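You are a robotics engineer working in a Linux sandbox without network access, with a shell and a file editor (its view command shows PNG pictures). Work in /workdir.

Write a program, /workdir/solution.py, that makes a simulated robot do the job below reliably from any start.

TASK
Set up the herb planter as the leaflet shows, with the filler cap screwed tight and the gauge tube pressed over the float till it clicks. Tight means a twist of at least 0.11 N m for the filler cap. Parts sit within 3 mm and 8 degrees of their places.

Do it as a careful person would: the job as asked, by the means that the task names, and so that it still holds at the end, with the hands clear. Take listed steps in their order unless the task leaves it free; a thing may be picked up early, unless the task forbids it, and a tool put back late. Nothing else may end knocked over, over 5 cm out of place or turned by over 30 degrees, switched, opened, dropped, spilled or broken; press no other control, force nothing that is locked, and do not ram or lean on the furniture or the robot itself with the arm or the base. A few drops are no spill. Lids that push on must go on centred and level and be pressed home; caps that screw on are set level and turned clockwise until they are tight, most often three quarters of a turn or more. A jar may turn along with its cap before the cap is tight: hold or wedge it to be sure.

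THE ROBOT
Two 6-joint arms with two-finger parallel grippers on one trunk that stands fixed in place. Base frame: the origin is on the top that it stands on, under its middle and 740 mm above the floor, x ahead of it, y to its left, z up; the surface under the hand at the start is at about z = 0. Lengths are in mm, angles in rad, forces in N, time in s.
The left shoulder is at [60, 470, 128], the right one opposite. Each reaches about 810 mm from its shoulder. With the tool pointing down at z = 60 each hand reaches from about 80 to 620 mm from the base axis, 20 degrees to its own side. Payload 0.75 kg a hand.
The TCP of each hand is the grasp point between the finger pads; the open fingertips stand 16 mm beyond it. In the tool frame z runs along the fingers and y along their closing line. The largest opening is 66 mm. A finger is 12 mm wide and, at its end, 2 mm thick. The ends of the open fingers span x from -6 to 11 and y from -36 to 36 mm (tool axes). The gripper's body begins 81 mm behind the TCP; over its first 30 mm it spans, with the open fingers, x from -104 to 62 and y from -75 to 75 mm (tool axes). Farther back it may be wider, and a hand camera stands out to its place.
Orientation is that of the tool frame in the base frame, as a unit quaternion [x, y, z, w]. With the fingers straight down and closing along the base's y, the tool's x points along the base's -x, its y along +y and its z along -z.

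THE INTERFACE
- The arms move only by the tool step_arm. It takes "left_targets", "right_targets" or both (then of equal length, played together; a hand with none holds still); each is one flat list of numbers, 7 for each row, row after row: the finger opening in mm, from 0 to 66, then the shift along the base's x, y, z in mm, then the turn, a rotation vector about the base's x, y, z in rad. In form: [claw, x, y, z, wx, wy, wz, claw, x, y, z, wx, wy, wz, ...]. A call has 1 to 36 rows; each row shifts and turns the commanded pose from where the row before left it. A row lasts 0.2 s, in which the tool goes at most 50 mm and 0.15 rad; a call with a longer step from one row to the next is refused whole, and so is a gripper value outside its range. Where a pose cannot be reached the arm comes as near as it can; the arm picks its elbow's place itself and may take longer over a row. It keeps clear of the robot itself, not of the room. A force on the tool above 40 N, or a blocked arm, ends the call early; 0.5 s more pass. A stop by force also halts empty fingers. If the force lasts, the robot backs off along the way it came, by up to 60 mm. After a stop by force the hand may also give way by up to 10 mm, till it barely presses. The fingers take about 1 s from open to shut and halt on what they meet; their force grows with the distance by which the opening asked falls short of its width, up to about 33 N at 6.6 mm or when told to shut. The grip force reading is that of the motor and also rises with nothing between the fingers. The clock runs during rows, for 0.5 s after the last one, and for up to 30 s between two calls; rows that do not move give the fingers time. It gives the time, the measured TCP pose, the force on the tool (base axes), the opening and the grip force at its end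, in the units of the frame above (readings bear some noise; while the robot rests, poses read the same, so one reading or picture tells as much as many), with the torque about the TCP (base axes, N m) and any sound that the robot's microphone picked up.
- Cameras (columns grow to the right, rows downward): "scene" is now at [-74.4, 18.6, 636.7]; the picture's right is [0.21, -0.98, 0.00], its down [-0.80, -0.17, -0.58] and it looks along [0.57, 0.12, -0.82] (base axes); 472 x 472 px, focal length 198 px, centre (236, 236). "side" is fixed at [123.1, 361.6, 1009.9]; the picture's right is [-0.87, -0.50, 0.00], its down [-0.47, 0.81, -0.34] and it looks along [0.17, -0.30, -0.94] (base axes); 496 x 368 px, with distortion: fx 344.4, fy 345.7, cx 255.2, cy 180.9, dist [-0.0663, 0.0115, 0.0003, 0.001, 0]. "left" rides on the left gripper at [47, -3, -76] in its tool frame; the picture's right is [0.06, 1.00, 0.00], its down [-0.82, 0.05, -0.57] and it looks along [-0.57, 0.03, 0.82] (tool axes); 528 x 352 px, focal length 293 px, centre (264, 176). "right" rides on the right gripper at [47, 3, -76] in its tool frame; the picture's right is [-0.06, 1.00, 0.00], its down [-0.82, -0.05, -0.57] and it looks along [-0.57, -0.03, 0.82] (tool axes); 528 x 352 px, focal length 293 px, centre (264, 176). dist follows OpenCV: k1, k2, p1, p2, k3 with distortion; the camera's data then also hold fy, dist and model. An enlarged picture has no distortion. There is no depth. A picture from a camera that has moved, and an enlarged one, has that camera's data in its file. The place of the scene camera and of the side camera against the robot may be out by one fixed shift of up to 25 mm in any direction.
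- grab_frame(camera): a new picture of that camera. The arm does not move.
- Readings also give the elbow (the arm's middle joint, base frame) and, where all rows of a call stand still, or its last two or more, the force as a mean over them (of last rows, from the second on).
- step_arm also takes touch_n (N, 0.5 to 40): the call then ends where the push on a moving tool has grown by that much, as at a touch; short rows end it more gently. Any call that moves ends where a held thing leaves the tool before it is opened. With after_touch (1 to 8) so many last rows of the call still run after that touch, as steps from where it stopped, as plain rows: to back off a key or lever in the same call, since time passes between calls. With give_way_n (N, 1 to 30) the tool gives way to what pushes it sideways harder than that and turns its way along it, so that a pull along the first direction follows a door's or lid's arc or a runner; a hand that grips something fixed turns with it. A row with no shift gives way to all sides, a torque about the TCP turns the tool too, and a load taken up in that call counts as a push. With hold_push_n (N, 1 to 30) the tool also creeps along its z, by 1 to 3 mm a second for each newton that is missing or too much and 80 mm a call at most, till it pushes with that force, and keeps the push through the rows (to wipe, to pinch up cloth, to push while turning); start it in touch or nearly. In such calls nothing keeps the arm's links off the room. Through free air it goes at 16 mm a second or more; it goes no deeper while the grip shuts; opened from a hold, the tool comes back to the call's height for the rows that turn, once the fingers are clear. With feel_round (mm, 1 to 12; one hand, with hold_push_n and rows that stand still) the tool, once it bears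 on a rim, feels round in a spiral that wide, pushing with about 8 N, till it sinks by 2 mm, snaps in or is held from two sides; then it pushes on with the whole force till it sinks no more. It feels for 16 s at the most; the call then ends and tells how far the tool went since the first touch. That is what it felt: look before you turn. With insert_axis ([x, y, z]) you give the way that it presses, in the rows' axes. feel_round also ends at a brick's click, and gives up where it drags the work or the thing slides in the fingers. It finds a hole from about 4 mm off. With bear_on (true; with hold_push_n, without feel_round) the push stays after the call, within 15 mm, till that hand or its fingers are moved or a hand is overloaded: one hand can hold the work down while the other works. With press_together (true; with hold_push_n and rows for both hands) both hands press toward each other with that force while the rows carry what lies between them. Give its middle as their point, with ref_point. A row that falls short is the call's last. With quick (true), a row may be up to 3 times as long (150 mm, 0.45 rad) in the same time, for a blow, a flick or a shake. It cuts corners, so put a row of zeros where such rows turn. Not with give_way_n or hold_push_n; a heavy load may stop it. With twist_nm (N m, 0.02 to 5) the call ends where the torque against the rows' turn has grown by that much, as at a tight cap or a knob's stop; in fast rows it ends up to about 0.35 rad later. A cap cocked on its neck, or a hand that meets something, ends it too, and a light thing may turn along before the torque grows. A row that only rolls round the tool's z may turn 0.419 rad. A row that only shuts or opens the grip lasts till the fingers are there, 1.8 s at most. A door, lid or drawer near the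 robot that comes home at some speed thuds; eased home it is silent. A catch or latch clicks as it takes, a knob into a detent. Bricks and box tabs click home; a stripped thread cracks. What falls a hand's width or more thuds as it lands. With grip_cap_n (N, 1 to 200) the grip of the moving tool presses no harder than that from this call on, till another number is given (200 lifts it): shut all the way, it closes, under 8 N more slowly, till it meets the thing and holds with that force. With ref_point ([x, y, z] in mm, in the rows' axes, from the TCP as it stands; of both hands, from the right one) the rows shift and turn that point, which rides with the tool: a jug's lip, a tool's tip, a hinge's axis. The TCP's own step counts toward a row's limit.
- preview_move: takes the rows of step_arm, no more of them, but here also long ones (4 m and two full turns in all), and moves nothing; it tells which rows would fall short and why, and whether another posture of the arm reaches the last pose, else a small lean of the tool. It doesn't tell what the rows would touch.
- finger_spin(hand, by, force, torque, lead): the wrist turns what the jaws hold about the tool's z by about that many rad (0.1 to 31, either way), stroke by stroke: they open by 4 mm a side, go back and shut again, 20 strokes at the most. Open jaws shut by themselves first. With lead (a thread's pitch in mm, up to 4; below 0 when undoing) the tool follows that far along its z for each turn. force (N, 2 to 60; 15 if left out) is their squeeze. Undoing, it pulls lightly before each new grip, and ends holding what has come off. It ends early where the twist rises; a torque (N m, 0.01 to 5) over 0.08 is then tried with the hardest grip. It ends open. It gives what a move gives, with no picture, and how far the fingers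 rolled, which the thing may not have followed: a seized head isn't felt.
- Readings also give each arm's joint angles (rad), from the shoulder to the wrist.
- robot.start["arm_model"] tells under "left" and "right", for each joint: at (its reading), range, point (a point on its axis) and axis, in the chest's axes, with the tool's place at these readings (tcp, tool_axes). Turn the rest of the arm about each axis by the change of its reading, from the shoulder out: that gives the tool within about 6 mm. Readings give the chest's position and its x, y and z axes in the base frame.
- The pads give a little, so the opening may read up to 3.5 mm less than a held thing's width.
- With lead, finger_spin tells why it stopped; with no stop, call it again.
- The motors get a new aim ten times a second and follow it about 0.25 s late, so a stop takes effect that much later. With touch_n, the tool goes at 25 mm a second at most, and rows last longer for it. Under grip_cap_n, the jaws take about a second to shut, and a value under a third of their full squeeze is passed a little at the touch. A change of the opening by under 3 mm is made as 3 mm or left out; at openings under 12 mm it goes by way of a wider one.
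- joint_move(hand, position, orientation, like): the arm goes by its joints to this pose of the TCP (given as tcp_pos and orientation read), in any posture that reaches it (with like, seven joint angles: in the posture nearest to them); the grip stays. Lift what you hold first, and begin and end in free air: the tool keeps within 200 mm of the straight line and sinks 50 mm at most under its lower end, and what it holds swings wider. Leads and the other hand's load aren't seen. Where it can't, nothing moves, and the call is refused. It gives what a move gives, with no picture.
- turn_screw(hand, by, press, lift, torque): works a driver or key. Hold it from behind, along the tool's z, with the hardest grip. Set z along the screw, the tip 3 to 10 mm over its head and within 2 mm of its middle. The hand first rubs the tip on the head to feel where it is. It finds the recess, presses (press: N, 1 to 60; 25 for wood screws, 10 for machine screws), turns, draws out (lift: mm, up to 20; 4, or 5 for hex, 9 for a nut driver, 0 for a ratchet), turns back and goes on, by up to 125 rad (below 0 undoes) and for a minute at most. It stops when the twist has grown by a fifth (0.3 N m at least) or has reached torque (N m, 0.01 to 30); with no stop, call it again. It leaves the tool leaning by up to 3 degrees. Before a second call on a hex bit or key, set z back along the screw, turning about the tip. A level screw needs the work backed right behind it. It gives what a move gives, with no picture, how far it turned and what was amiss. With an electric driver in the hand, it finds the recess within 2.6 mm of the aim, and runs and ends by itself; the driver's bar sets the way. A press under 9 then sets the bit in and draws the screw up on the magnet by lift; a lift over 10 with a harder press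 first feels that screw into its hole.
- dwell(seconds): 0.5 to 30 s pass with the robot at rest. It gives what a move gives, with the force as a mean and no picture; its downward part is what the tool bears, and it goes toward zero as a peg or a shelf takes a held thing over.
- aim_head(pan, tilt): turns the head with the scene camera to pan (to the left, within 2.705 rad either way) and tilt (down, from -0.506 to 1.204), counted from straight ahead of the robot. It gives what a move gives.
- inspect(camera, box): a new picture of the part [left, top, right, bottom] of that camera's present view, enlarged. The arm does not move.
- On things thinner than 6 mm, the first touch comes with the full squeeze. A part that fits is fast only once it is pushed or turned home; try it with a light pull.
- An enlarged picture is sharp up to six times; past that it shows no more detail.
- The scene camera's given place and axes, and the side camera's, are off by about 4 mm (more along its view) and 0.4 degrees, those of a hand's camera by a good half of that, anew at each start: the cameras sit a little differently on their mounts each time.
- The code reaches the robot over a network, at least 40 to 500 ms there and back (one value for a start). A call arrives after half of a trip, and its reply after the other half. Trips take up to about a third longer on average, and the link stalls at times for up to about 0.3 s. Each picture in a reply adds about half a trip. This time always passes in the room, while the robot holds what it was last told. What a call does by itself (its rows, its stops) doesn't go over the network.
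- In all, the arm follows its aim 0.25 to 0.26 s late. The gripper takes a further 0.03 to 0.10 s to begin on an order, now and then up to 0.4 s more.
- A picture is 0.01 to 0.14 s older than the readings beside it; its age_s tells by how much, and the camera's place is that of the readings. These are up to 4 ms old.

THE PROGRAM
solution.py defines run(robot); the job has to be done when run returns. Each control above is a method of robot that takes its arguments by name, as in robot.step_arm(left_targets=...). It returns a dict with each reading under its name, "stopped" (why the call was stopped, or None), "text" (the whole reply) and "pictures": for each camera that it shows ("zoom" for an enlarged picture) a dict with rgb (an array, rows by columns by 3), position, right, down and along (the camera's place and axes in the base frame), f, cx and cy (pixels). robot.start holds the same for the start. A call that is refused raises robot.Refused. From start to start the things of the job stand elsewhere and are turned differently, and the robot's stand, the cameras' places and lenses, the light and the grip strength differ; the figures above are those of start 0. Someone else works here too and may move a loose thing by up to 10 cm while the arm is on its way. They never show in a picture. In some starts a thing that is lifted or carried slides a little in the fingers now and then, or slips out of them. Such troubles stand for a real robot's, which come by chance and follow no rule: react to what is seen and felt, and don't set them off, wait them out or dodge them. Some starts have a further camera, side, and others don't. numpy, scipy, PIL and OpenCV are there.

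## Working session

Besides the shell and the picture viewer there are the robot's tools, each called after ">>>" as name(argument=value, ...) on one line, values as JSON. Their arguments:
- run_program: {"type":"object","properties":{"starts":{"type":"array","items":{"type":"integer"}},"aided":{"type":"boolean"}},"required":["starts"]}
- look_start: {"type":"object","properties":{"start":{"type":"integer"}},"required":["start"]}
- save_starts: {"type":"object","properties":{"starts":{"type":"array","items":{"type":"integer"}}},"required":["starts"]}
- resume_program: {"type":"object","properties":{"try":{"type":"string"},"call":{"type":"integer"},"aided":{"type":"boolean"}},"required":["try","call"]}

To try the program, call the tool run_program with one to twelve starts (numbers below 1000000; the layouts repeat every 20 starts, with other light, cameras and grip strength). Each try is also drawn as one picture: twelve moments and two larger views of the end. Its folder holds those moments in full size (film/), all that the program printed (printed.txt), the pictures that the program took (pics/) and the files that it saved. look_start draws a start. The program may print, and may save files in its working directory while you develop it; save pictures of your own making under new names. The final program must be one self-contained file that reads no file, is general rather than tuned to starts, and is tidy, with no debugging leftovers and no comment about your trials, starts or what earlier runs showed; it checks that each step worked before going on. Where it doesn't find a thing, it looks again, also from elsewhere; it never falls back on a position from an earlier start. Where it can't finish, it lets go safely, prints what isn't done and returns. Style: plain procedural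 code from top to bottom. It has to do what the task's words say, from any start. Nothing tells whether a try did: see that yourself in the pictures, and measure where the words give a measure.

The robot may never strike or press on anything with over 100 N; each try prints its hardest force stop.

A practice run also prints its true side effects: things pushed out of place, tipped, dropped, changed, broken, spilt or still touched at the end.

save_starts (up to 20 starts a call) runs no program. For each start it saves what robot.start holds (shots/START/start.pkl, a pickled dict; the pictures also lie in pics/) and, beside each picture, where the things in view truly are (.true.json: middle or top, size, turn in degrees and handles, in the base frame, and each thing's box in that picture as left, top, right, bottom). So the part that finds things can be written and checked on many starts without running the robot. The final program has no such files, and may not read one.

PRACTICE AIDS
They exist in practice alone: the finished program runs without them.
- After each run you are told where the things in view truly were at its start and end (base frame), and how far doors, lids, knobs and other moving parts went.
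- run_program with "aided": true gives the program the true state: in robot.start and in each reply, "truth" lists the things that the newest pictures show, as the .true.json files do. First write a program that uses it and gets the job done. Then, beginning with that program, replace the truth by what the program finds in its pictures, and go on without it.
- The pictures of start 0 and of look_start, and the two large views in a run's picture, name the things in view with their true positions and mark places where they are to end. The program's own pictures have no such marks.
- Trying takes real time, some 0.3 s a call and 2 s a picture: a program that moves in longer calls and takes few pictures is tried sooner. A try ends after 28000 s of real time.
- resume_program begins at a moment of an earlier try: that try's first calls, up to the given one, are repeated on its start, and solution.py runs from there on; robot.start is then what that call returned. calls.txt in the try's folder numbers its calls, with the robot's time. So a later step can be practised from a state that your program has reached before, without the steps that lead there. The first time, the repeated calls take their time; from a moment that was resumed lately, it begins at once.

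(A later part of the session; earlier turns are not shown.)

```bash
cd /workdir; cat dev/src/04* dev/src/05*
```

```text
# ---------------------------------------------------------------- outlines in pictures

# For each cue: the mix of red, green and blue that stands out, a good contrast in that mix, the
# half width of a ring (0 for an edge), the outline's roughness, and the test for its colour.
CUES = {
    "white": ((0, 0.3, 0.7), 30, 0, 0.11, lambda r, g, b: (b > 0.6 * r) & (r > 0.75 * g) & (b > 40)),
    "paper": ((-1, 0, 1), 14, 0, 0.11, lambda r, g, b: (b > 0.72 * r) & (r > 0.9 * g) & (b > 40)),
    "black": ((-0.4, -0.4, -0.2), 24, 0, 0.11, lambda r, g, b: (r < 85) & (r < 1.45 * b + 10) & (g < 1.25 * r + 4)),
    "knurl": ((-0.4, -0.4, -0.2), 24, 0, 0.28, lambda r, g, b: (r < 85) & (r < 1.45 * b + 10) & (g < 1.25 * r + 4)),
    "orange": ((1, -1, 0), 22, 0, 0.11, lambda r, g, b: (g < 0.6 * r) & (g > 0.2 * r) & (b < 0.42 * r) & (r > 30)),
    "yellow": ((0, 1, -1), 25, 0, 0.11, lambda r, g, b: (b < 0.48 * g) & (g > 0.62 * r) & (g < 1.05 * r) & (r > 30)),
    "blue": ((-1, 0, 1), 25, 0, 0.11, lambda r, g, b: (b > 1.4 * r + 4) & (b > 1.1 * g)),
    "red": ((1, -1, 0), 35, 0, 0.14, lambda r, g, b: (g < 0.42 * r) & (b > 0.4 * g) & (r > 25)),
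    "green": ((-1, 1, 0), 12, 0, 0.16, lambda r, g, b: (g > 1.18 * r) & (b > 0.65 * g) & (b < 1.1 * g) & (g > 22)),
    "cork": ((1, 0, -1), 20, 0, 0.16, lambda r, g, b: (r > 1.45 * b) & (g > 0.5 * r)),
    "glass": ((-2, 1, 0), 14, 0, 0.11, lambda r, g, b: r < 1.6 * b),
    "dome": ((-1.5, 0.5, 0), 18, 0, 0.25, lambda r, g, b: (r < 1.5 * g) & (g > 22)),
    "band": ((-2, 1.2, 0), 12, 2.4, 0.3, lambda r, g, b: g > 0.9 * r),
    "line": ((-1, -0.5, 1), 10, 1.2, 0.18, lambda r, g, b: b > 0.7 * r),
}


def take_view(world, camera, point=None, radius=None):
    """A picture, enlarged to this radius round a point if one is given."""
    robot, lens = world["robot"], world["lens"][camera]
    size = np.array(lens["rgb"].shape[1::-1])
    share = 1.0
    if point is not None:
        point = apply(inverse(camera_pose(world, camera)), point)
        share = np.clip(2 * radius * lens["f"] / max(point[2], 1) / size[1], 1 / 6, 1)
    if share > 0.9:
        picture = robot.grab_frame(camera=camera)["pictures"][camera]
    else:
        corner = np.clip(pixels(lens, point) - share * size / 2, 0, size * (1 - share))
        box = [int(v) for v in (*corner, *(corner + share * size))]
        picture = robot.inspect(camera=camera, box=box)["pictures"]["zoom"]
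    return dict(picture, camera=camera, cues={})


def pixels(view, points):
    return points[..., :2] / np.maximum(points[..., 2:], 1) * view["f"] + [view["cx"] - 0.5, view["cy"] - 0.5]


def sample(image, places):
    places = places.astype(np.float32)
    return cv2.remap(image, places[..., 0], places[..., 1], cv2.INTER_LINEAR, borderMode=cv2.BORDER_REPLICATE)


def cue_images(world, view, cue, blur):
    """The picture in the cue's mix of colours, and a weight where it has the cue's colour, larger in shade."""
    if (cue, blur) not in view["cues"]:
        rgb = cv2.GaussianBlur(view["rgb"].astype(np.float32), (0, 0), 0.8) / world["white"].get(view["camera"], 1)
        mix, *_, test = CUES[cue]
        fits = test(*rgb.transpose(2, 0, 1)) / np.clip(cv2.blur(rgb.max(2), (11, 11)) / 110 + 0.15, 0.45, 1)
        fits[[0, -1]] = fits[:, [0, -1]] = 0
        view["cues"][cue, blur] = cv2.GaussianBlur(rgb @ np.float32(mix), (0, 0), blur + 0.01), fits
    return view["cues"][cue, blur]


def gripper(world, hand):
    arm = world["arms"][hand]
    if abs(arm.get("shaped", -1) - arm["opening"]) > 0.15:
        arm["shaped"], arm["pieces"] = arm["opening"], gripper_shape(arm["opening"])
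    return dict(name=hand, kind="gripper", pieces=arm["pieces"], slots=[], pose=np.eye(4), on=hand, in_holder=False,
                radius=40.0, height=0.0, need=0.55)


def hidden(solid, eye, points, margin, beyond=1.0):
    """Which lines of sight from the eye to the points pass through the solid, grown by a margin."""
    rays = points - eye
    result = length(np.cross(solid["middle"] - eye, rays)) < (solid["reach"] + 3) * length(rays)
    if result.any():
        slope = rays[result] @ solid["planes"][:, :3].T + 1e-9
        cross = (margin - solid["planes"] @ np.append(eye, 1)) / slope
        enter = np.where(slope < 0, cross, 0).max(1)
        result[result] = enter < np.minimum(np.where(slope > 0, cross, beyond).min(1), beyond)
    return result


def piece_outline(part, frame, eye):
    """Points along a piece's outline (own axes) and their outward normals in the picture."""
    corners = part["corners"]
    if part["role"] == "hole" and corners[0, 2] != corners[-1, 2]:
        top, bottom = np.split(corners, 2)
        corners = np.where((((eye - top) * (top - top.mean(0))).sum(1) > 0)[:, None], top, bottom)
    seen = apply(frame, corners)
    corners, seen = corners[seen[:, 2] > 8], seen[seen[:, 2] > 8]
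    if len(seen) < 4:
        return np.zeros((0, 3)), np.zeros((0, 2))
    flat = seen[:, :2] / seen[:, 2:]
    begin = cv2.convexHull((flat * 1000).astype(np.float32), returnPoints=False).ravel()
    end = np.roll(begin, -1)
    spans = length(corners[end] - corners[begin]) + 1e-9
    along = (np.arange(part["samples"]) + 0.5) / part["samples"] * spans.sum()
    edge = np.searchsorted(np.cumsum(spans), along)
    back = ((np.cumsum(spans)[edge] - along) / spans[edge])[:, None]
    normals = (flat[end] - flat[begin])[edge] @ [[0, -1], [1, 0]]
    normals *= (-1 if part["role"] == "hole" else 1) / (length(normals)[:, None] + 1e-12)
    return back * corners[begin[edge]] + (1 - back) * corners[end[edge]], normals


def outline(view, thing, frame, screens=()):
    """The visible outline of a thing at this pose in the camera's axes: (cue, points, normals) each."""
    eye = inverse(frame)[:3, 3]
    parts = [part for part in thing["pieces"] if part["cue"]]
    traced = [piece_outline(part, frame, eye) for part in parts]
    points, normals = (np.vstack(arrays) for arrays in zip(*traced))
    owner = np.repeat(np.arange(len(parts)), [len(found) for found, _ in traced])
    cues = np.array([part["cue"] for part in parts])[owner]
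    keep = points[:, 2] > (24 if thing["in_holder"] else -25)
    facing = np.abs((points * (eye - points))[:, :2].sum(1)) > 0.5 * length(points[:, :2]) * length((eye - points)[:, :2])
    keep &= facing | np.array([part["role"] != "ring" for part in parts])[owner]
    for solid in thing["pieces"]:
        if solid["role"] == "solid":
            other = np.array([part is not solid and part["role"] != "hole" for part in parts])[owner]
            alike = other & (cues == solid["cue"])
            keep[other] &= ~hidden(solid, eye, points[other], -0.2)
            keep[alike] &= ~hidden(solid, eye, points[alike], 0.3, 3.0)
    for solid, placed in screens:
        keep[keep] = ~hidden(solid, placed[:3, 3], apply(placed @ frame, points[keep]), 1.0)
    if screens:
        places = pixels(view, apply(frame, points))
        keep &= ((places > 4) & (places < np.array(view["rgb"].shape[1::-1]) - 5)).all(1)
    return [(cue, points[keep & (cues == cue)], normals[keep & (cues == cue)]) for cue in sorted(set(cues[keep]))]


def screens_for(world, camera, thing):
    """The solids that may hide a thing, each with the camera's pose in its axes."""
    eye = camera_pose(world, camera)
    screens = []
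    for other in [*world["things"].values(), *(gripper(world, hand) for hand in HANDS)]:
        if other["name"] != thing["name"] and other["pose"] is not None:
            placed = inverse(thing_pose(world, other)) @ eye
            screens += [(part, placed) for part in other["pieces"] if part["role"] == "solid"]
    return screens


def response(world, view, cue, places, normals, scale, span):
    """How well the cue shows at these pixels, 1 for a good contrast; scale is in pixels a mm."""
    contrast, ring = CUES[cue][1:3]
    image, fits = cue_images(world, view, cue, int(ring * scale / 2) / 2)
    step = normals * max(span, ring * scale)
    inner, outer = sample(image, places - step), sample(image, places + step)
    if ring:
        rise = sample(image, places) - (inner + outer) / 2 - np.abs(inner - outer) / 2
        return rise * sample(fits, places) / contrast
    return (inner - outer) * sample(fits, places - step - normals) / contrast


def slide(world, view, thing, frame, shifts, step, screens=()):
    """Tries the outline at each shift (camera axes); gives the best score and its pose."""
    scores, count = np.zeros(len(shifts)), 0
    for cue, points, normals in outline(view, thing, frame, screens):
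        seen = apply(frame, points[::2])
        scale = view["f"] / np.median(seen[:, 2])
        places = pixels(view, seen + shifts[:, None])
        scores += np.clip(response(world, view, cue, places, normals[::2], scale, max(1.5, step * scale)), -0.5, 1).sum(1)
        count += len(seen)
    best = np.argmax(scores - 1e-3 * length(shifts))
    return scores[best] / (count + 5), shifted(frame, shifts[best])


def grid(axes, reach, step):
    """Shifts over a square that two axes span."""
    ticks = np.arange(-int(reach / step), int(reach / step) + 1) * step
    return np.stack(np.meshgrid(ticks, ticks), -1).reshape(-1, 2) @ axes


def edges_near(world, view, traced, frame, reach):
    """For each point of an outline: the offset in pixels to its edge, that edge's strength,
    the offset's rate of change with the pose and with a swelling of the outline, and its noise."""
    found = []
    for cue, points, normals in traced:
        seen = apply(frame, points)
        scale = view["f"] / seen[:, 2]
        half = np.ceil(max(2.5, reach * np.median(scale)))
        ticks = np.arange(-half - 0.5, half + 0.6, 0.5)
        places = pixels(view, seen)[:, None] + normals[:, None] * ticks[:, None]
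        values = response(world, view, cue, places, normals[:, None], np.median(scale), 1.5)
        peak = 1 + np.argmax((values * np.exp(-0.5 * (ticks / half) ** 2))[:, 1:-1], 1)
        for _ in range(2):
            near = np.take_along_axis(values, peak[:, None] + [-1, 0, 1], 1)
            peak = np.clip(peak + np.argmax(near, 1) - 1, 1, len(ticks) - 2)
        before, top, after = np.take_along_axis(values, peak[:, None] + [-1, 0, 1], 1).T
        offsets = ticks[peak] + np.clip((before - after) / np.minimum(before - 2 * top + after, -1e-6), -1, 1) / 4
        across = np.c_[normals, -(normals * seen[:, :2]).sum(1) / seen[:, 2]] * scale[:, None]
        rates = np.c_[across, np.cross(seen - frame[:3, 3], across), 0.3 + 0.08 * scale]
        found.append((offsets, np.where(top >= np.maximum(before, after), top, 0), rates,
                      0.35 + scale * CUES[cue][3]))
    return [np.concatenate(column) for column in zip(*found)]


def fit_outline(world, view, thing, frame, prior, screens, reaches=(3.0, 2.0, 1.2, 0.8)):
    """Pulls a thing's outline onto the picture's edges. Gives the pose in the camera's axes,
    the share of the outline that is borne out, and what the picture tells about that pose."""
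    stiffness = np.eye(7)
    stiffness[:6, :6] = np.linalg.inv(prior)
    first, swell = frame, 0.0
    for reach in reaches:
        traced = outline(view, thing, frame, screens)
        if sum(len(points) for _, points, _ in traced) < 14:
            return None
        offsets, strength, rates, sigma = edges_near(world, view, traced, frame, reach)
        tolerance = sigma * max(1.0, 1.2 * reach)
        offsets, step = offsets - swell * rates[:, 6], np.zeros(7)
        for _ in range(6):
            weights = np.clip(2 * strength - 0.6, 0, 1) / (1 + ((offsets - rates @ step) / tolerance) ** 2) ** 2 / sigma ** 2
            step = np.linalg.solve(rates.T @ (rates * weights[:, None]) + stiffness,
                                   rates.T @ (weights * offsets) - stiffness @ np.append(gap(frame, first), swell))
        frame, swell = nudged(frame, step[:6]), swell + step[6]
    misses = rates @ step - offsets
    system = np.c_[rates[:, 6], rates[:, :6], misses] * np.sqrt(weights)[:, None]
    system = np.linalg.qr(np.vstack([system, [1, 0, 0, 0, 0, 0, 0, swell]]), mode="r")
    good = (strength > 0.35) & (np.abs(misses) < 1.5 * sigma)
    return dict(frame=frame, rows=system[1:7, 1:7], rest=system[1:7, 7], support=good.sum() / (len(good) + 4),
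                count=good.sum())


def borne_out(thing, fit, clearly=False):
    return fit["support"] > thing["need"] + 0.12 * clearly and fit["count"] > 18


def fit_near(world, view, thing, slack=0.0):
    """Fits a thing near where it is believed to be, or up to slack farther off."""
    camera = view["camera"]
    frame, rates = seen_from(world, camera, thing, world["state"])
    prior = rates @ world["cov"] @ rates.T
    screens = screens_for(world, camera, thing)
    reach = min(3.5 * np.sqrt(np.linalg.eigvalsh(prior[:3, :3])[-1]) + 2.5, 45) + slack
    step = max(0.8, reach / 28)
    axes = np.eye(3)[:2] if thing["on"] == camera else camera_pose(world, camera)[:2, :3]
    score, nearby = slide(world, view, thing, frame, grid(axes, reach, step), step, screens)
    prior = 4 * prior + np.diag([0.3] * 3 + [0.003] * 3) ** 2
    prior[:3, :3] += 4 * axes.T @ axes
    reaches = (8.0, 5.0) if reach > 12 and thing["kind"] == "planter" else ()
    fit = score > 0.1 and fit_outline(world, view, thing, nearby, prior, screens, reaches + (3.0, 2.0, 1.2, 0.8))
    return fit if fit and borne_out(thing, fit, length(gap(fit["frame"], frame)[:3]) > 6) else None


# ---------------------------------------------------------------- moving

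def command(world, control, **arguments):
    """Calls a control of the robot, takes in its readings and tells why it stopped, if it did."""
    before = {hand: arm["joints"] for hand, arm in world["arms"].items()}
    try:
        take_readings(world, getattr(world["robot"], control)(**arguments))
    except world["robot"].Refused as refusal:
        for arm in world["arms"].values():
            let_be(arm)
        raise Trouble(refusal) from refusal
    for hand, arm in world["arms"].items():
        moved = np.abs(arm["joints"] - before[hand])
        forget(world, arm["slots"][PLAY[moved > 0.0007]], ARM_DOUBT[PLAY[moved > 0.0007]])
        loosen(world, arm["slots"][OFFSET], [0.0008 * min(moved.max(), 1)] * 6)
        if held_by(world, hand) and any(sound in str(world["reply"].get("heard")) for sound in ("click", "snap")):
            held_by(world, hand)["fast"] = True
    return world["reply"]["stopped"]


def aim_for(arm):
    """The pose to ask for so that the joints rest at their goal against friction, sag and a push downward."""
    frame, rates = forward(arm, arm["goal"])
    return forward(arm, arm["goal"] + arm["wound"] - SAG * loads(frame, rates) - GIVE * rates[2] * arm["push"])[0]


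def play(world, hand, steps, **options):
    """Sends the steps as rows, and two more for the arm to come to rest; tells why it stopped, if it did."""
    arm, rows = world["arms"][hand], []
    arm["parked"] = False
    for step in [*steps, np.zeros(6), np.zeros(6)]:
        parts = int(max(length(step[:3]) / 49, length(step[3:]) / 0.148)) + 1
        rows += [[arm["grip"], *(step / parts)]] * parts
    for first in range(0, len(rows), 36):
        stopped = command(world, "step_arm", **{hand + "_targets": np.ravel(rows[first:first + 36]).tolist()}, **options)
        if stopped or "hold_push_n" in options:
            let_be(arm)
            return stopped
    return None


def drive(world, hand, path, push=0.0):
    """Takes the joints along a path, a row for each point."""
    arm, steps = world["arms"][hand], []
    for joints in path:
        before = aim_for(arm)
        moving = np.abs(joints - arm["goal"]) > 0.0008
        arm["wound"] = np.where(moving, DEAD_BAND * np.sign(joints - arm["goal"]), arm["wound"])
        arm["goal"], arm["push"] = np.where(moving, joints, arm["goal"]), push
        steps.append(gap(aim_for(arm), before))
    stopped = play(world, hand, steps)
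    if stopped:
        raise Trouble(stopped)


def relax(world, hand):
    """Takes the strain out of the arm where it stands."""
    arm = world["arms"][hand]
    before = aim_for(arm)
    let_be(arm)
    play(world, hand, [gap(aim_for(arm), before)])


def let_be(arm):
    """Takes the arm's present posture as its goal."""
    arm["goal"], arm["wound"], arm["push"] = arm["joints"], np.zeros(6), 0.0


def joint_room(arm, joints):
    """How far the joints are from their limits and the elbow from being stretched."""
    return min((joints - arm["limits"][:, 0]).min(), (arm["limits"][:, 1] - joints).min(),
               joints[2] - arm["bend"] - 0.3, joints[4] - 0.2)


def line(world, hand, frame, pace=36.0, trust=1.0):
    """Moves the tool straight to a pose, by up to pace mm a row, with a soft start and end.
    The share trust of what it then falls short is taken for the arm's lasting lag."""
    arm = world["arms"][hand]
    first, last = arm["goal"], joints_for(world, hand, frame)
    if joint_room(arm, last) < -0.05:
        raise Trouble(f"the {hand} hand does not reach there")
    begin, end = forward(arm, first)[0], forward(arm, last)[0]
    step = gap(end, begin)
    count = int(max(length(step[:3]) / pace, length(step[3:]) / 0.125, np.abs(last - first).max() / 0.14)) + 2
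    speeds = np.minimum(np.minimum(np.arange(1, count + 1) / 2, np.arange(count, 0, -1) / 3), 1)
    path = [backward(arm, pose(begin[:3, 3] + share * step[:3], forward(arm, first + share * (last - first))[0][:3, :3]))
            for share in np.cumsum(speeds) / speeds.sum()]
    drive(world, hand, path)
    arm["goal"] = arm["goal"] + trust * (arm["joints"] - arm["goal"])


def settle(world, hand, frame, point=(0, 0, FINGERTIP), within=1.0):
    """Corrects the tool in free air till a point of it is in place."""
    for _ in range(4):
        here = tool_pose(world, hand)
        if length((apply(frame, point) - apply(here, point)) * [1, 1, 0.6]) < within and length(gap(frame, here)[3:]) < 0.02:
            break
        line(world, hand, frame, pace=10, trust=0.5)


def set_grip(world, hand, opening, force=200):
    arm = world["arms"][hand]
    arm["grip"] = float(min(opening, OPEN))
    play(world, hand, [np.zeros(6)], grip_cap_n=force)


def held_by(world, hand):
    return next((thing for thing in world["things"].values() if thing["on"] == hand), None)


def within_reach(arm, frame):
    """The pose, drawn in toward the shoulder as far as the arm needs."""
    reach = frame[:3, 3] - arm["wrist"] * frame[:3, 2] - arm["shoulder"]
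    most = np.sqrt((0.965 * (arm["upper"] + arm["fore"])) ** 2 - reach[2] ** 2)
    return shifted(frame, reach * [1, 1, 0] * min(most / length(reach[:2]) - 1, 0))


def raised(world, hand, frame, below):
    """The pose lifted till all that hangs so far below the TCP passes over the things on the table."""
    tops = [thing_pose(world, thing)[2, 3] + thing["height"] for thing in world["things"].values()
            if thing["pose"] is not None and thing["on"] not in HANDS and thing["kind"] != "leaflet"]
    return within_reach(world["arms"][hand], shifted(frame, UP * max(max(tops + [90]) + 22 + below - frame[2, 3], 0)))


def aloft(world, hand, frame):
    load = held_by(world, hand)
    return raised(world, hand, frame, length(own_pose(world, load)[:3, 3]) if load else FINGERTIP)


def travel(world, hand, frame):
    """Moves up, across and down to a pose."""
    for stop in (aloft(world, hand, tool_pose(world, hand)), aloft(world, hand, frame), frame):
        if length(gap(stop, tool_pose(world, hand)) * [1, 1, 1, 100, 100, 100]) > 8:
            line(world, hand, stop)


def tool_axes(yaw, tilt):
    """Fingers down, the camera looking toward the heading yaw, and the fingers tilted that way."""
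    return turn(yaw * UP) @ np.diag([-1.0, 1, -1]) @ turn([0, -tilt, 0])


def park(world, hand):
    """Takes an empty hand aside, to where its camera watches the planter."""
    arm = world["arms"][hand]
    if arm["parked"]:
        return
    side = np.sign(arm["shoulder"][1])
    planter = world["things"]["planter"]
    middle = np.array([350.0, 140 * side, 0]) if planter["pose"] is None else thing_pose(world, planter)[:3, 3]
    place = np.array([340, middle[1] + 400 * side, 250])
    travel(world, hand, pose(place, tool_axes(heading(middle - place), 0.5)))
    if arm["grip"] < OPEN:
        set_grip(world, hand, OPEN)
    arm["parked"] = True
```

```bash
cd /workdir; cat dev/src/06* dev/src/07*
```

```text
# ---------------------------------------------------------------- finding things

def known_parts(world):
    return [thing for thing in world["things"].values() if "hold" in thing and thing["pose"] is not None]


def middle_of(world, thing):
    return apply(thing_pose(world, thing), UP * thing["height"] / 2)


def balance(world, view, fit):
    """Takes a camera's colour cast and brightness from the planter's white deck."""
    spots = np.array([(x, y, DECK) for x in range(-135, 90, 5) for y in (-48, 16)], float)
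    colours = sample(view["rgb"].astype(np.float32), pixels(view, apply(fit["frame"], spots))[None])[0]
    world["white"][view["camera"]] = np.percentile(colours, 65, axis=0).astype(np.float32) / [165, 160, 150]
    view["cues"].clear()


def see(world, view, thing, slack=0.0):
    """Updates what is known from a thing's outline in a picture; tells whether it showed there."""
    camera = view["camera"]
    fit = fit_near(world, view, thing, slack)
    if not fit:
        return False
    if thing["kind"] == "planter" and camera not in world["white"]:
        balance(world, view, fit)
    if absorb(world, camera, thing, fit, 30):
        return True
    if not borne_out(thing, fit, clearly=True) or thing["kind"] == "gripper":
        return False
    moved = 1.5 if thing["kind"] == "planter" and camera in HANDS else 5.0
    loosen(world, thing["slots"], moved * np.array([1, 1, 1, 0.02, 0.02, 0.02] if thing["on"] else [1, 1, 0, 0, 0, 0.01]))
    if camera in HANDS:
        loosen(world, world["arms"][camera]["slots"][OFFSET], [0.003] * 6)
    fit = fit_near(world, view, thing, slack)
    return bool(fit) and absorb(world, camera, thing, fit, 60)


def free_of_things(world, thing, places):
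    """How much room a thing would have at each of these places on the table."""
    room = np.full(len(places), 1e3)
    for other in world["things"].values():
        if other is not thing and other["pose"] is not None and other["on"] is None:
            local = apply(inverse(thing_pose(world, other)), places)[:, :2]
            middle, half = FOOTPRINTS.get(other["kind"], (0, 0))
            distance = length(np.maximum(np.abs(local - middle) - half, 0))
            room = np.minimum(room, distance - (0 if other["kind"] in FOOTPRINTS else other["radius"]))
    return room


def scan(world, view, thing, rests, middle, reach):
    """The best fit of a thing, resting in one of these ways, within reach of a point on the table."""
    eye = camera_pose(world, view["camera"])
    step = 8.0 if thing["kind"] in FOOTPRINTS else 2.0
    cell = grid(np.eye(3)[:2], 25 * step, step)
    tried = []
    for place in grid(np.eye(3)[:2], reach + 25 * step, 50 * step) + [*middle[:2], 0]:
        shifts = cell[(free_of_things(world, thing, place + cell) > 3) & (np.abs((place + cell)[:, :2] - middle[:2]) < reach).all(1)]
        if len(shifts):
            tried += [slide(world, view, thing, inverse(eye) @ shifted(rest, place), shifts @ eye[:3, :3], step)
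                      for rest in rests]
    axes = np.kron(np.eye(2), eye[:3, :3])
    prior = axes.T @ np.diag([3 * step, 3 * step, 8, 0.015, 0.015, 0.2]) ** 2 @ axes
    screens = screens_for(world, view["camera"], thing)
    reaches = (2.0 * step, 1.5 * step, step, 0.6 * step, 1.5, 0.8)
    fits = [fit_outline(world, view, thing, frame, prior, screens, reaches)
            for score, frame in sorted(tried, key=lambda pair: -pair[0])[:6] if score > 0.1]
    return max((fit for fit in fits if fit and borne_out(thing, fit)), key=lambda fit: fit["support"] * fit["count"], default=None)


def find(world, thing, tiles, level=None):
    """Searches pictures, each given with the middle and reach of its area, for a standing thing."""
    yaws = {"planter": range(0, 360, 9), "leaflet": range(-12, 13, 4), "marker": range(-120, -59, 15)}
    sure = {"planter": 0.1, "leaflet": 3.0}.get(thing["kind"], 1.0)
    level, unsure = (TRAY_FLOOR / 2, TRAY_FLOOR / 2) if level is None else (level, 0.5 * sure)
    rests = [upright(level * UP, np.radians(yaw)) for yaw in yaws.get(thing["kind"], [0])]
    if thing["kind"] == "planter" and thing["pose"] is not None:
        rests = [rest for rest in rests if rest[:3, 0] @ thing["pose"][:3, 0] > 0.7]
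    fits = [(scan(world, view, thing, rests, middle, reach), view) for view, middle, reach in tiles]
    fit, view = max(fits, key=lambda pair: pair[0]["support"] * pair[0]["count"] if pair[0] else 0)
    if fit is None:
        return False
    frame = camera_pose(world, view["camera"]) @ fit["frame"]
    assume(world, thing, None, upright([*frame[:2, 3], level], heading(frame[:3, 0])),
           [30, 30, unsure, 0.01 * sure, 0.01 * sure, 0.1 * (thing["kind"] in yaws)])
    if thing["kind"] == "planter" and view["camera"] not in world["white"]:
        balance(world, view, fit)
    return absorb(world, view["camera"], thing, fit)


def scene_tiles(world, middles, reach):
    return [(take_view(world, "scene", [*middle[:2], 35], 1.3 * reach), np.array(middle), reach) for middle in middles]


def survey(world):
    """Finds the planter, the leaflet and the parts with the scene camera."""
    things = world["things"]
    for hand in HANDS:
        park(world, hand)
    if not find(world, things["planter"], scene_tiles(world, [(350, 80)], 260), 0):
        search(world, things["planter"])
    middle = thing_pose(world, things["planter"])[:2, 3]
    see(world, take_view(world, "scene", middle_of(world, things["planter"]), 170), things["planter"])
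    find(world, things["leaflet"], [(take_view(world, "scene", [580, middle[1], 130], 380), [550, middle[1]], 190)], 0)
    tiles = scene_tiles(world, [(350, middle[1] + side) for side in (-420, -260, 240, 400)], 148)
    for thing in things.values():
        if "hold" in thing:
            find(world, thing, tiles, TRAY_FLOOR)
    world["tray spots"] = np.array([middle_of(world, thing) for thing in known_parts(world)])


def sight_pose(world, hand, eye, point, roll):
    """The tool pose that puts the hand's camera at eye, with the point in front of the fingertips."""
    ray = (point - eye) / length(point - eye)
    axes = turn(roll * ray) @ tool_axes(heading(ray), np.arccos(-ray[2]) - 0.3)
    return within_reach(world["arms"][hand], pose(eye - axes @ world["arms"][hand]["mount"][:3, 3], axes))


def look_about(world, hand):
    """Fits the fingers and all that stands in the hand's whole picture."""
    view = take_view(world, hand)
    seen = see(world, view, world["things"]["planter"], 0 if hand in world["white"] else 50)
    if hand in world["white"]:
        see(world, view, gripper(world, hand))
        for thing in known_parts(world):
            if length(middle_of(world, thing) - tool_pose(world, hand)[:3, 3]) < 330:
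                seen |= see(world, view, thing)
    return seen


def calibrate(world, hand):
    """Learns an arm's errors by looking at the planter and the parts from several postures."""
    shoulder = world["arms"][hand]["shoulder"]
    planter = middle_of(world, world["things"]["planter"])
    parts = [middle_of(world, thing) for thing in known_parts(world)]
    tray = np.mean(sorted(parts + [planter], key=lambda place: length(place - shoulder))[:5], 0)
    for point, short, height, roll in ((planter, 200, 360, 0), (planter, 130, 330, 1.3), (planter, 190, 300, -1.3),
                                       (tray, 60, 310, -1.3), (tray, 100, 290, 0), (tray, 30, 310, 1.3)):
        inward = (shoulder - point)[:2]
        eye = np.append(point[:2] + inward / length(inward) * max(short, length(inward) - 500), height)
        line(world, hand, sight_pose(world, hand, eye, point, roll))
        look_about(world, hand)
    park(world, hand)
    look_about(world, hand)


def look_at(world, camera, thing, slack=0.0):
    radius = max(thing["radius"], thing["height"] / 2) + 18 + slack
    return see(world, take_view(world, camera, middle_of(world, thing), radius), thing, slack)


def look_all_round(world, thing, cameras=("scene", *HANDS)):
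    """Looks at a thing at rest, and at the planter if it is on it; tells how many cameras saw it."""
    if thing["on"]:
        look_at(world, "scene", world["things"]["planter"], 8)
    seen = 0
    for camera in cameras:
        view = take_view(world, camera, middle_of(world, thing), 70)
        if thing["on"]:
            see(world, view, world["things"]["planter"])
        seen += see(world, view, thing)
    return seen


def search(world, thing):
    """Looks for a thing anew: at its place, over the table with the scene camera, then with the hands."""
    level, reach = (0, 260) if thing["kind"] == "planter" else (None, 148)
    last = np.array([350, 80]) if thing["pose"] is None else middle_of(world, thing)[:2]
    areas = sorted(((x, y) for y in (450, 225, 0, -225, -400) for x in (230, 450)), key=lambda area: length(last - area))
    free = [hand for hand in HANDS if not held_by(world, hand)]
    for hand in free:
        park(world, hand)
    if thing["kind"] != "planter":
        assume(world, thing, "planter", seat_of(thing)["pose"], [4, 4, 3, 0.1, 0.1, 0.05])
        if look_all_round(world, thing) > 1:
            return
        assume(world, thing, None, upright([*last, 0], 0), np.zeros(6))
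    if any(find(world, thing, scene_tiles(world, middles, reach), level) for middles in ([last], areas)):
        return
    for x, y in areas:
        hand = HANDS[y < 100]
        if hand in free:
            travel(world, hand, sight_pose(world, hand, np.array([x - 60, y, 330]), np.array([x, y, 0]), 0))
            found = find(world, thing, [(take_view(world, hand), np.array([x, y]), reach)], level)
            park(world, hand)
            if found:
                return
    raise Trouble(f"the {thing['name']} is not to be seen")


# ---------------------------------------------------------------- choosing grips

def grip_pose(thing, yaw, tilt):
    """The tool's pose in a thing's axes when it grips that thing."""
    axes = tool_axes(yaw, tilt)
    lowest = min(axes[2] @ (-3, 0, FINGERTIP), axes[2] @ (7, 0, FINGERTIP + 1))
    return pose([*-axes[:2] @ PAD, thing["hold"] - lowest], axes)


def grip_width(thing, grip):
    return 37.0 if thing["kind"] == "marker" and abs(grip[0, 1]) > 0.7 else thing["width"]


def obstacles(world, thing, near):
    """Points on all that a hand has to stay clear of, near a place, while it handles a thing."""
    others = [other for other in world["things"].values() if other is not thing and other["pose"] is not None]
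    points = [apply(thing_pose(world, other), np.vstack([part["corners"] for part in other["pieces"]])[::2])
              for other in others]
    points = np.vstack(points + [lathe((50, 40), *((25, z) for z in range(80, 400, 40)))[::4]])
    return points[length((points - near)[:, :2]) < 230]


def strain(world, hand, frames, solids, points):
    """How near a hand comes to its limits or to obstacles at these poses; infinite where it can't be."""
    arm, worst = world["arms"][hand], 0.0
    corners = np.vstack([solid["corners"] for solid in solids[:1] + solids[2:4] + solids[5:]])
    for frame in frames:
        joints = backward(arm, frame) - world["state"][arm["slots"][OFFSET]]
        room = min(joint_room(arm, joints), 2.9 - abs(joints[5]))
        if room < 0.1:
            return np.inf
        local = apply(inverse(frame), points)
        clear = min((local @ solid["planes"][:, :3].T + solid["planes"][:, 3]).max(1).min(initial=40) for solid in solids)
        clear = min(clear, apply(frame, corners)[:, 2].min() - 20)
        if clear < 1:
            return np.inf
        worst = max(worst, 0.2 / min(room, 0.6) + 5 / min(clear, 15) + 0.1 * abs(joints[5]))
    return worst


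def backed_off(frame, distance):
    return shifted(frame, -distance * frame[:3, 2])


def seat_of(thing):
    """A part's place on the planter."""
    words = thing["name"].split()
    if thing["kind"] in ("pot", "marker"):
        place = BAYS[COLOURS.index(words[0])], SLOT_Y if thing["kind"] == "marker" else HOLE_Y
    elif thing["kind"] == "cloche":
        place = BAYS[int(words[1]) - 1], HOLE_Y
    else:
        place = NECK if thing["kind"] == "cap" else COLLAR
    return dict(on="planter", holder=False, pose=pose([*place, thing["rest"]]))


def rise_of(thing, seat):
    """How far over a seat a thing has to come before it goes down."""
    return thing["entry"] - thing["rest"] if seat["on"] == "planter" else 15.0 * seat["holder"]


def seat_pose(world, seat, yaw=0.0):
    frame = seat["pose"] @ upright((0, 0, 0), yaw)
    return thing_pose(world, world["things"]["planter"]) @ frame if seat["on"] == "planter" else frame


def best_turn(world, hand, thing, grip, seat):
    """The least strain with which a thing, gripped so, is set on a seat, and its turn there."""
    points = obstacles(world, thing, seat_pose(world, seat)[:3, 3])
    points = points[points[:, 2] > (DECK + 1 if seat["on"] == "planter" else 0)]
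    solids = gripper_shape(grip_width(thing, grip) + 10)
    options = []
    for yaw in np.radians(range(0, 360, 180 if thing["kind"] == "marker" else 15)):
        frame = seat_pose(world, seat, yaw) @ grip
        over = shifted(frame, (rise_of(thing, seat) + 12) * UP)
        high = raised(world, hand, over, length(grip[:3, 3]))
        frames = [over, frame, high]
        if thing["kind"] == "cap" and seat["on"]:
            frames += [seat_pose(world, seat, yaw - turned) @ grip for turned in np.linspace(0, STROKE, 5)]
        options.append((strain(world, hand, frames, solids, points) + length(gap(high, over)[:2]) / 15, yaw))
    return min(options)


def plan_carry(world, thing, hand, seat, frame):
    """The least strain with which a hand brings a thing from a pose to a seat, and the grip for it."""
    points = obstacles(world, thing, frame[:3, 3])
    points = points[points[:, 2] > (DECK + 1 if thing["on"] == "planter" else 0)]
    best = np.inf, None
    for tilt in (0.0,) if thing["kind"] == "cap" else (0.0, 0.15, 0.3, 0.45, 0.6):
        for yaw in np.radians(range(0, 360, 90 if thing["kind"] == "marker" else 15)):
            grip = grip_pose(thing, yaw, tilt)
            if yaw == 0 or thing["kind"] == "marker":
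                placing = best_turn(world, hand, thing, grip, seat)[0] + 6 * (tilt - 0.1) ** 2
                placing += 0.5 * (grip_width(thing, grip) != thing["width"])
                solids = gripper_shape(min(grip_width(thing, grip) + 22, OPEN))
            if placing < best[0]:
                frames = [shifted(frame @ grip, 45 * UP), frame @ grip, backed_off(frame @ grip, 55)]
                cost = placing + strain(world, hand, frames, solids, points)
                best = (cost, grip) if cost < best[0] else best
    return best


def free_spot(world, thing):
    """A seat on the bare table that both hands reach."""
    spots = grid(np.eye(3)[:2], 200, 10) + [300, 0, 0]
    room = np.minimum(free_of_things(world, thing, spots) - 65, length(spots) - 175)
    room = np.minimum(room, length((spots[:, None] - world["tray spots"])[..., :2]).min(1) - 120)
    reach = np.max([length(spots - arm["shoulder"]) for arm in world["arms"].values()], 0)
    return dict(on=None, holder=False, pose=pose(spots[np.argmin(reach - 10 * np.minimum(room, 0))]))


def plan_route(world, thing, seat):
    """Hand, grip and seat of the next carry: straight to the seat, or to where the other hand takes over."""
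    frame, spot = thing_pose(world, thing), free_spot(world, thing)
    routes = [(*plan_carry(world, thing, hand, seat, frame), hand, seat) for hand in HANDS]
    if thing["kind"] != "marker" and min(route[0] for route in routes) > 3.0:
        for hand, other in (HANDS, HANDS[::-1]):
            cost, grip = plan_carry(world, thing, hand, spot, frame)
            if cost < np.inf:
                routes.append((cost + plan_carry(world, thing, other, seat, spot["pose"])[0], grip, hand, spot))
    cost, grip, hand, seat = min(routes, key=lambda route: route[0])
    if cost == np.inf:
        raise Trouble("no grip brings it to its place")
    return hand, grip, seat
```

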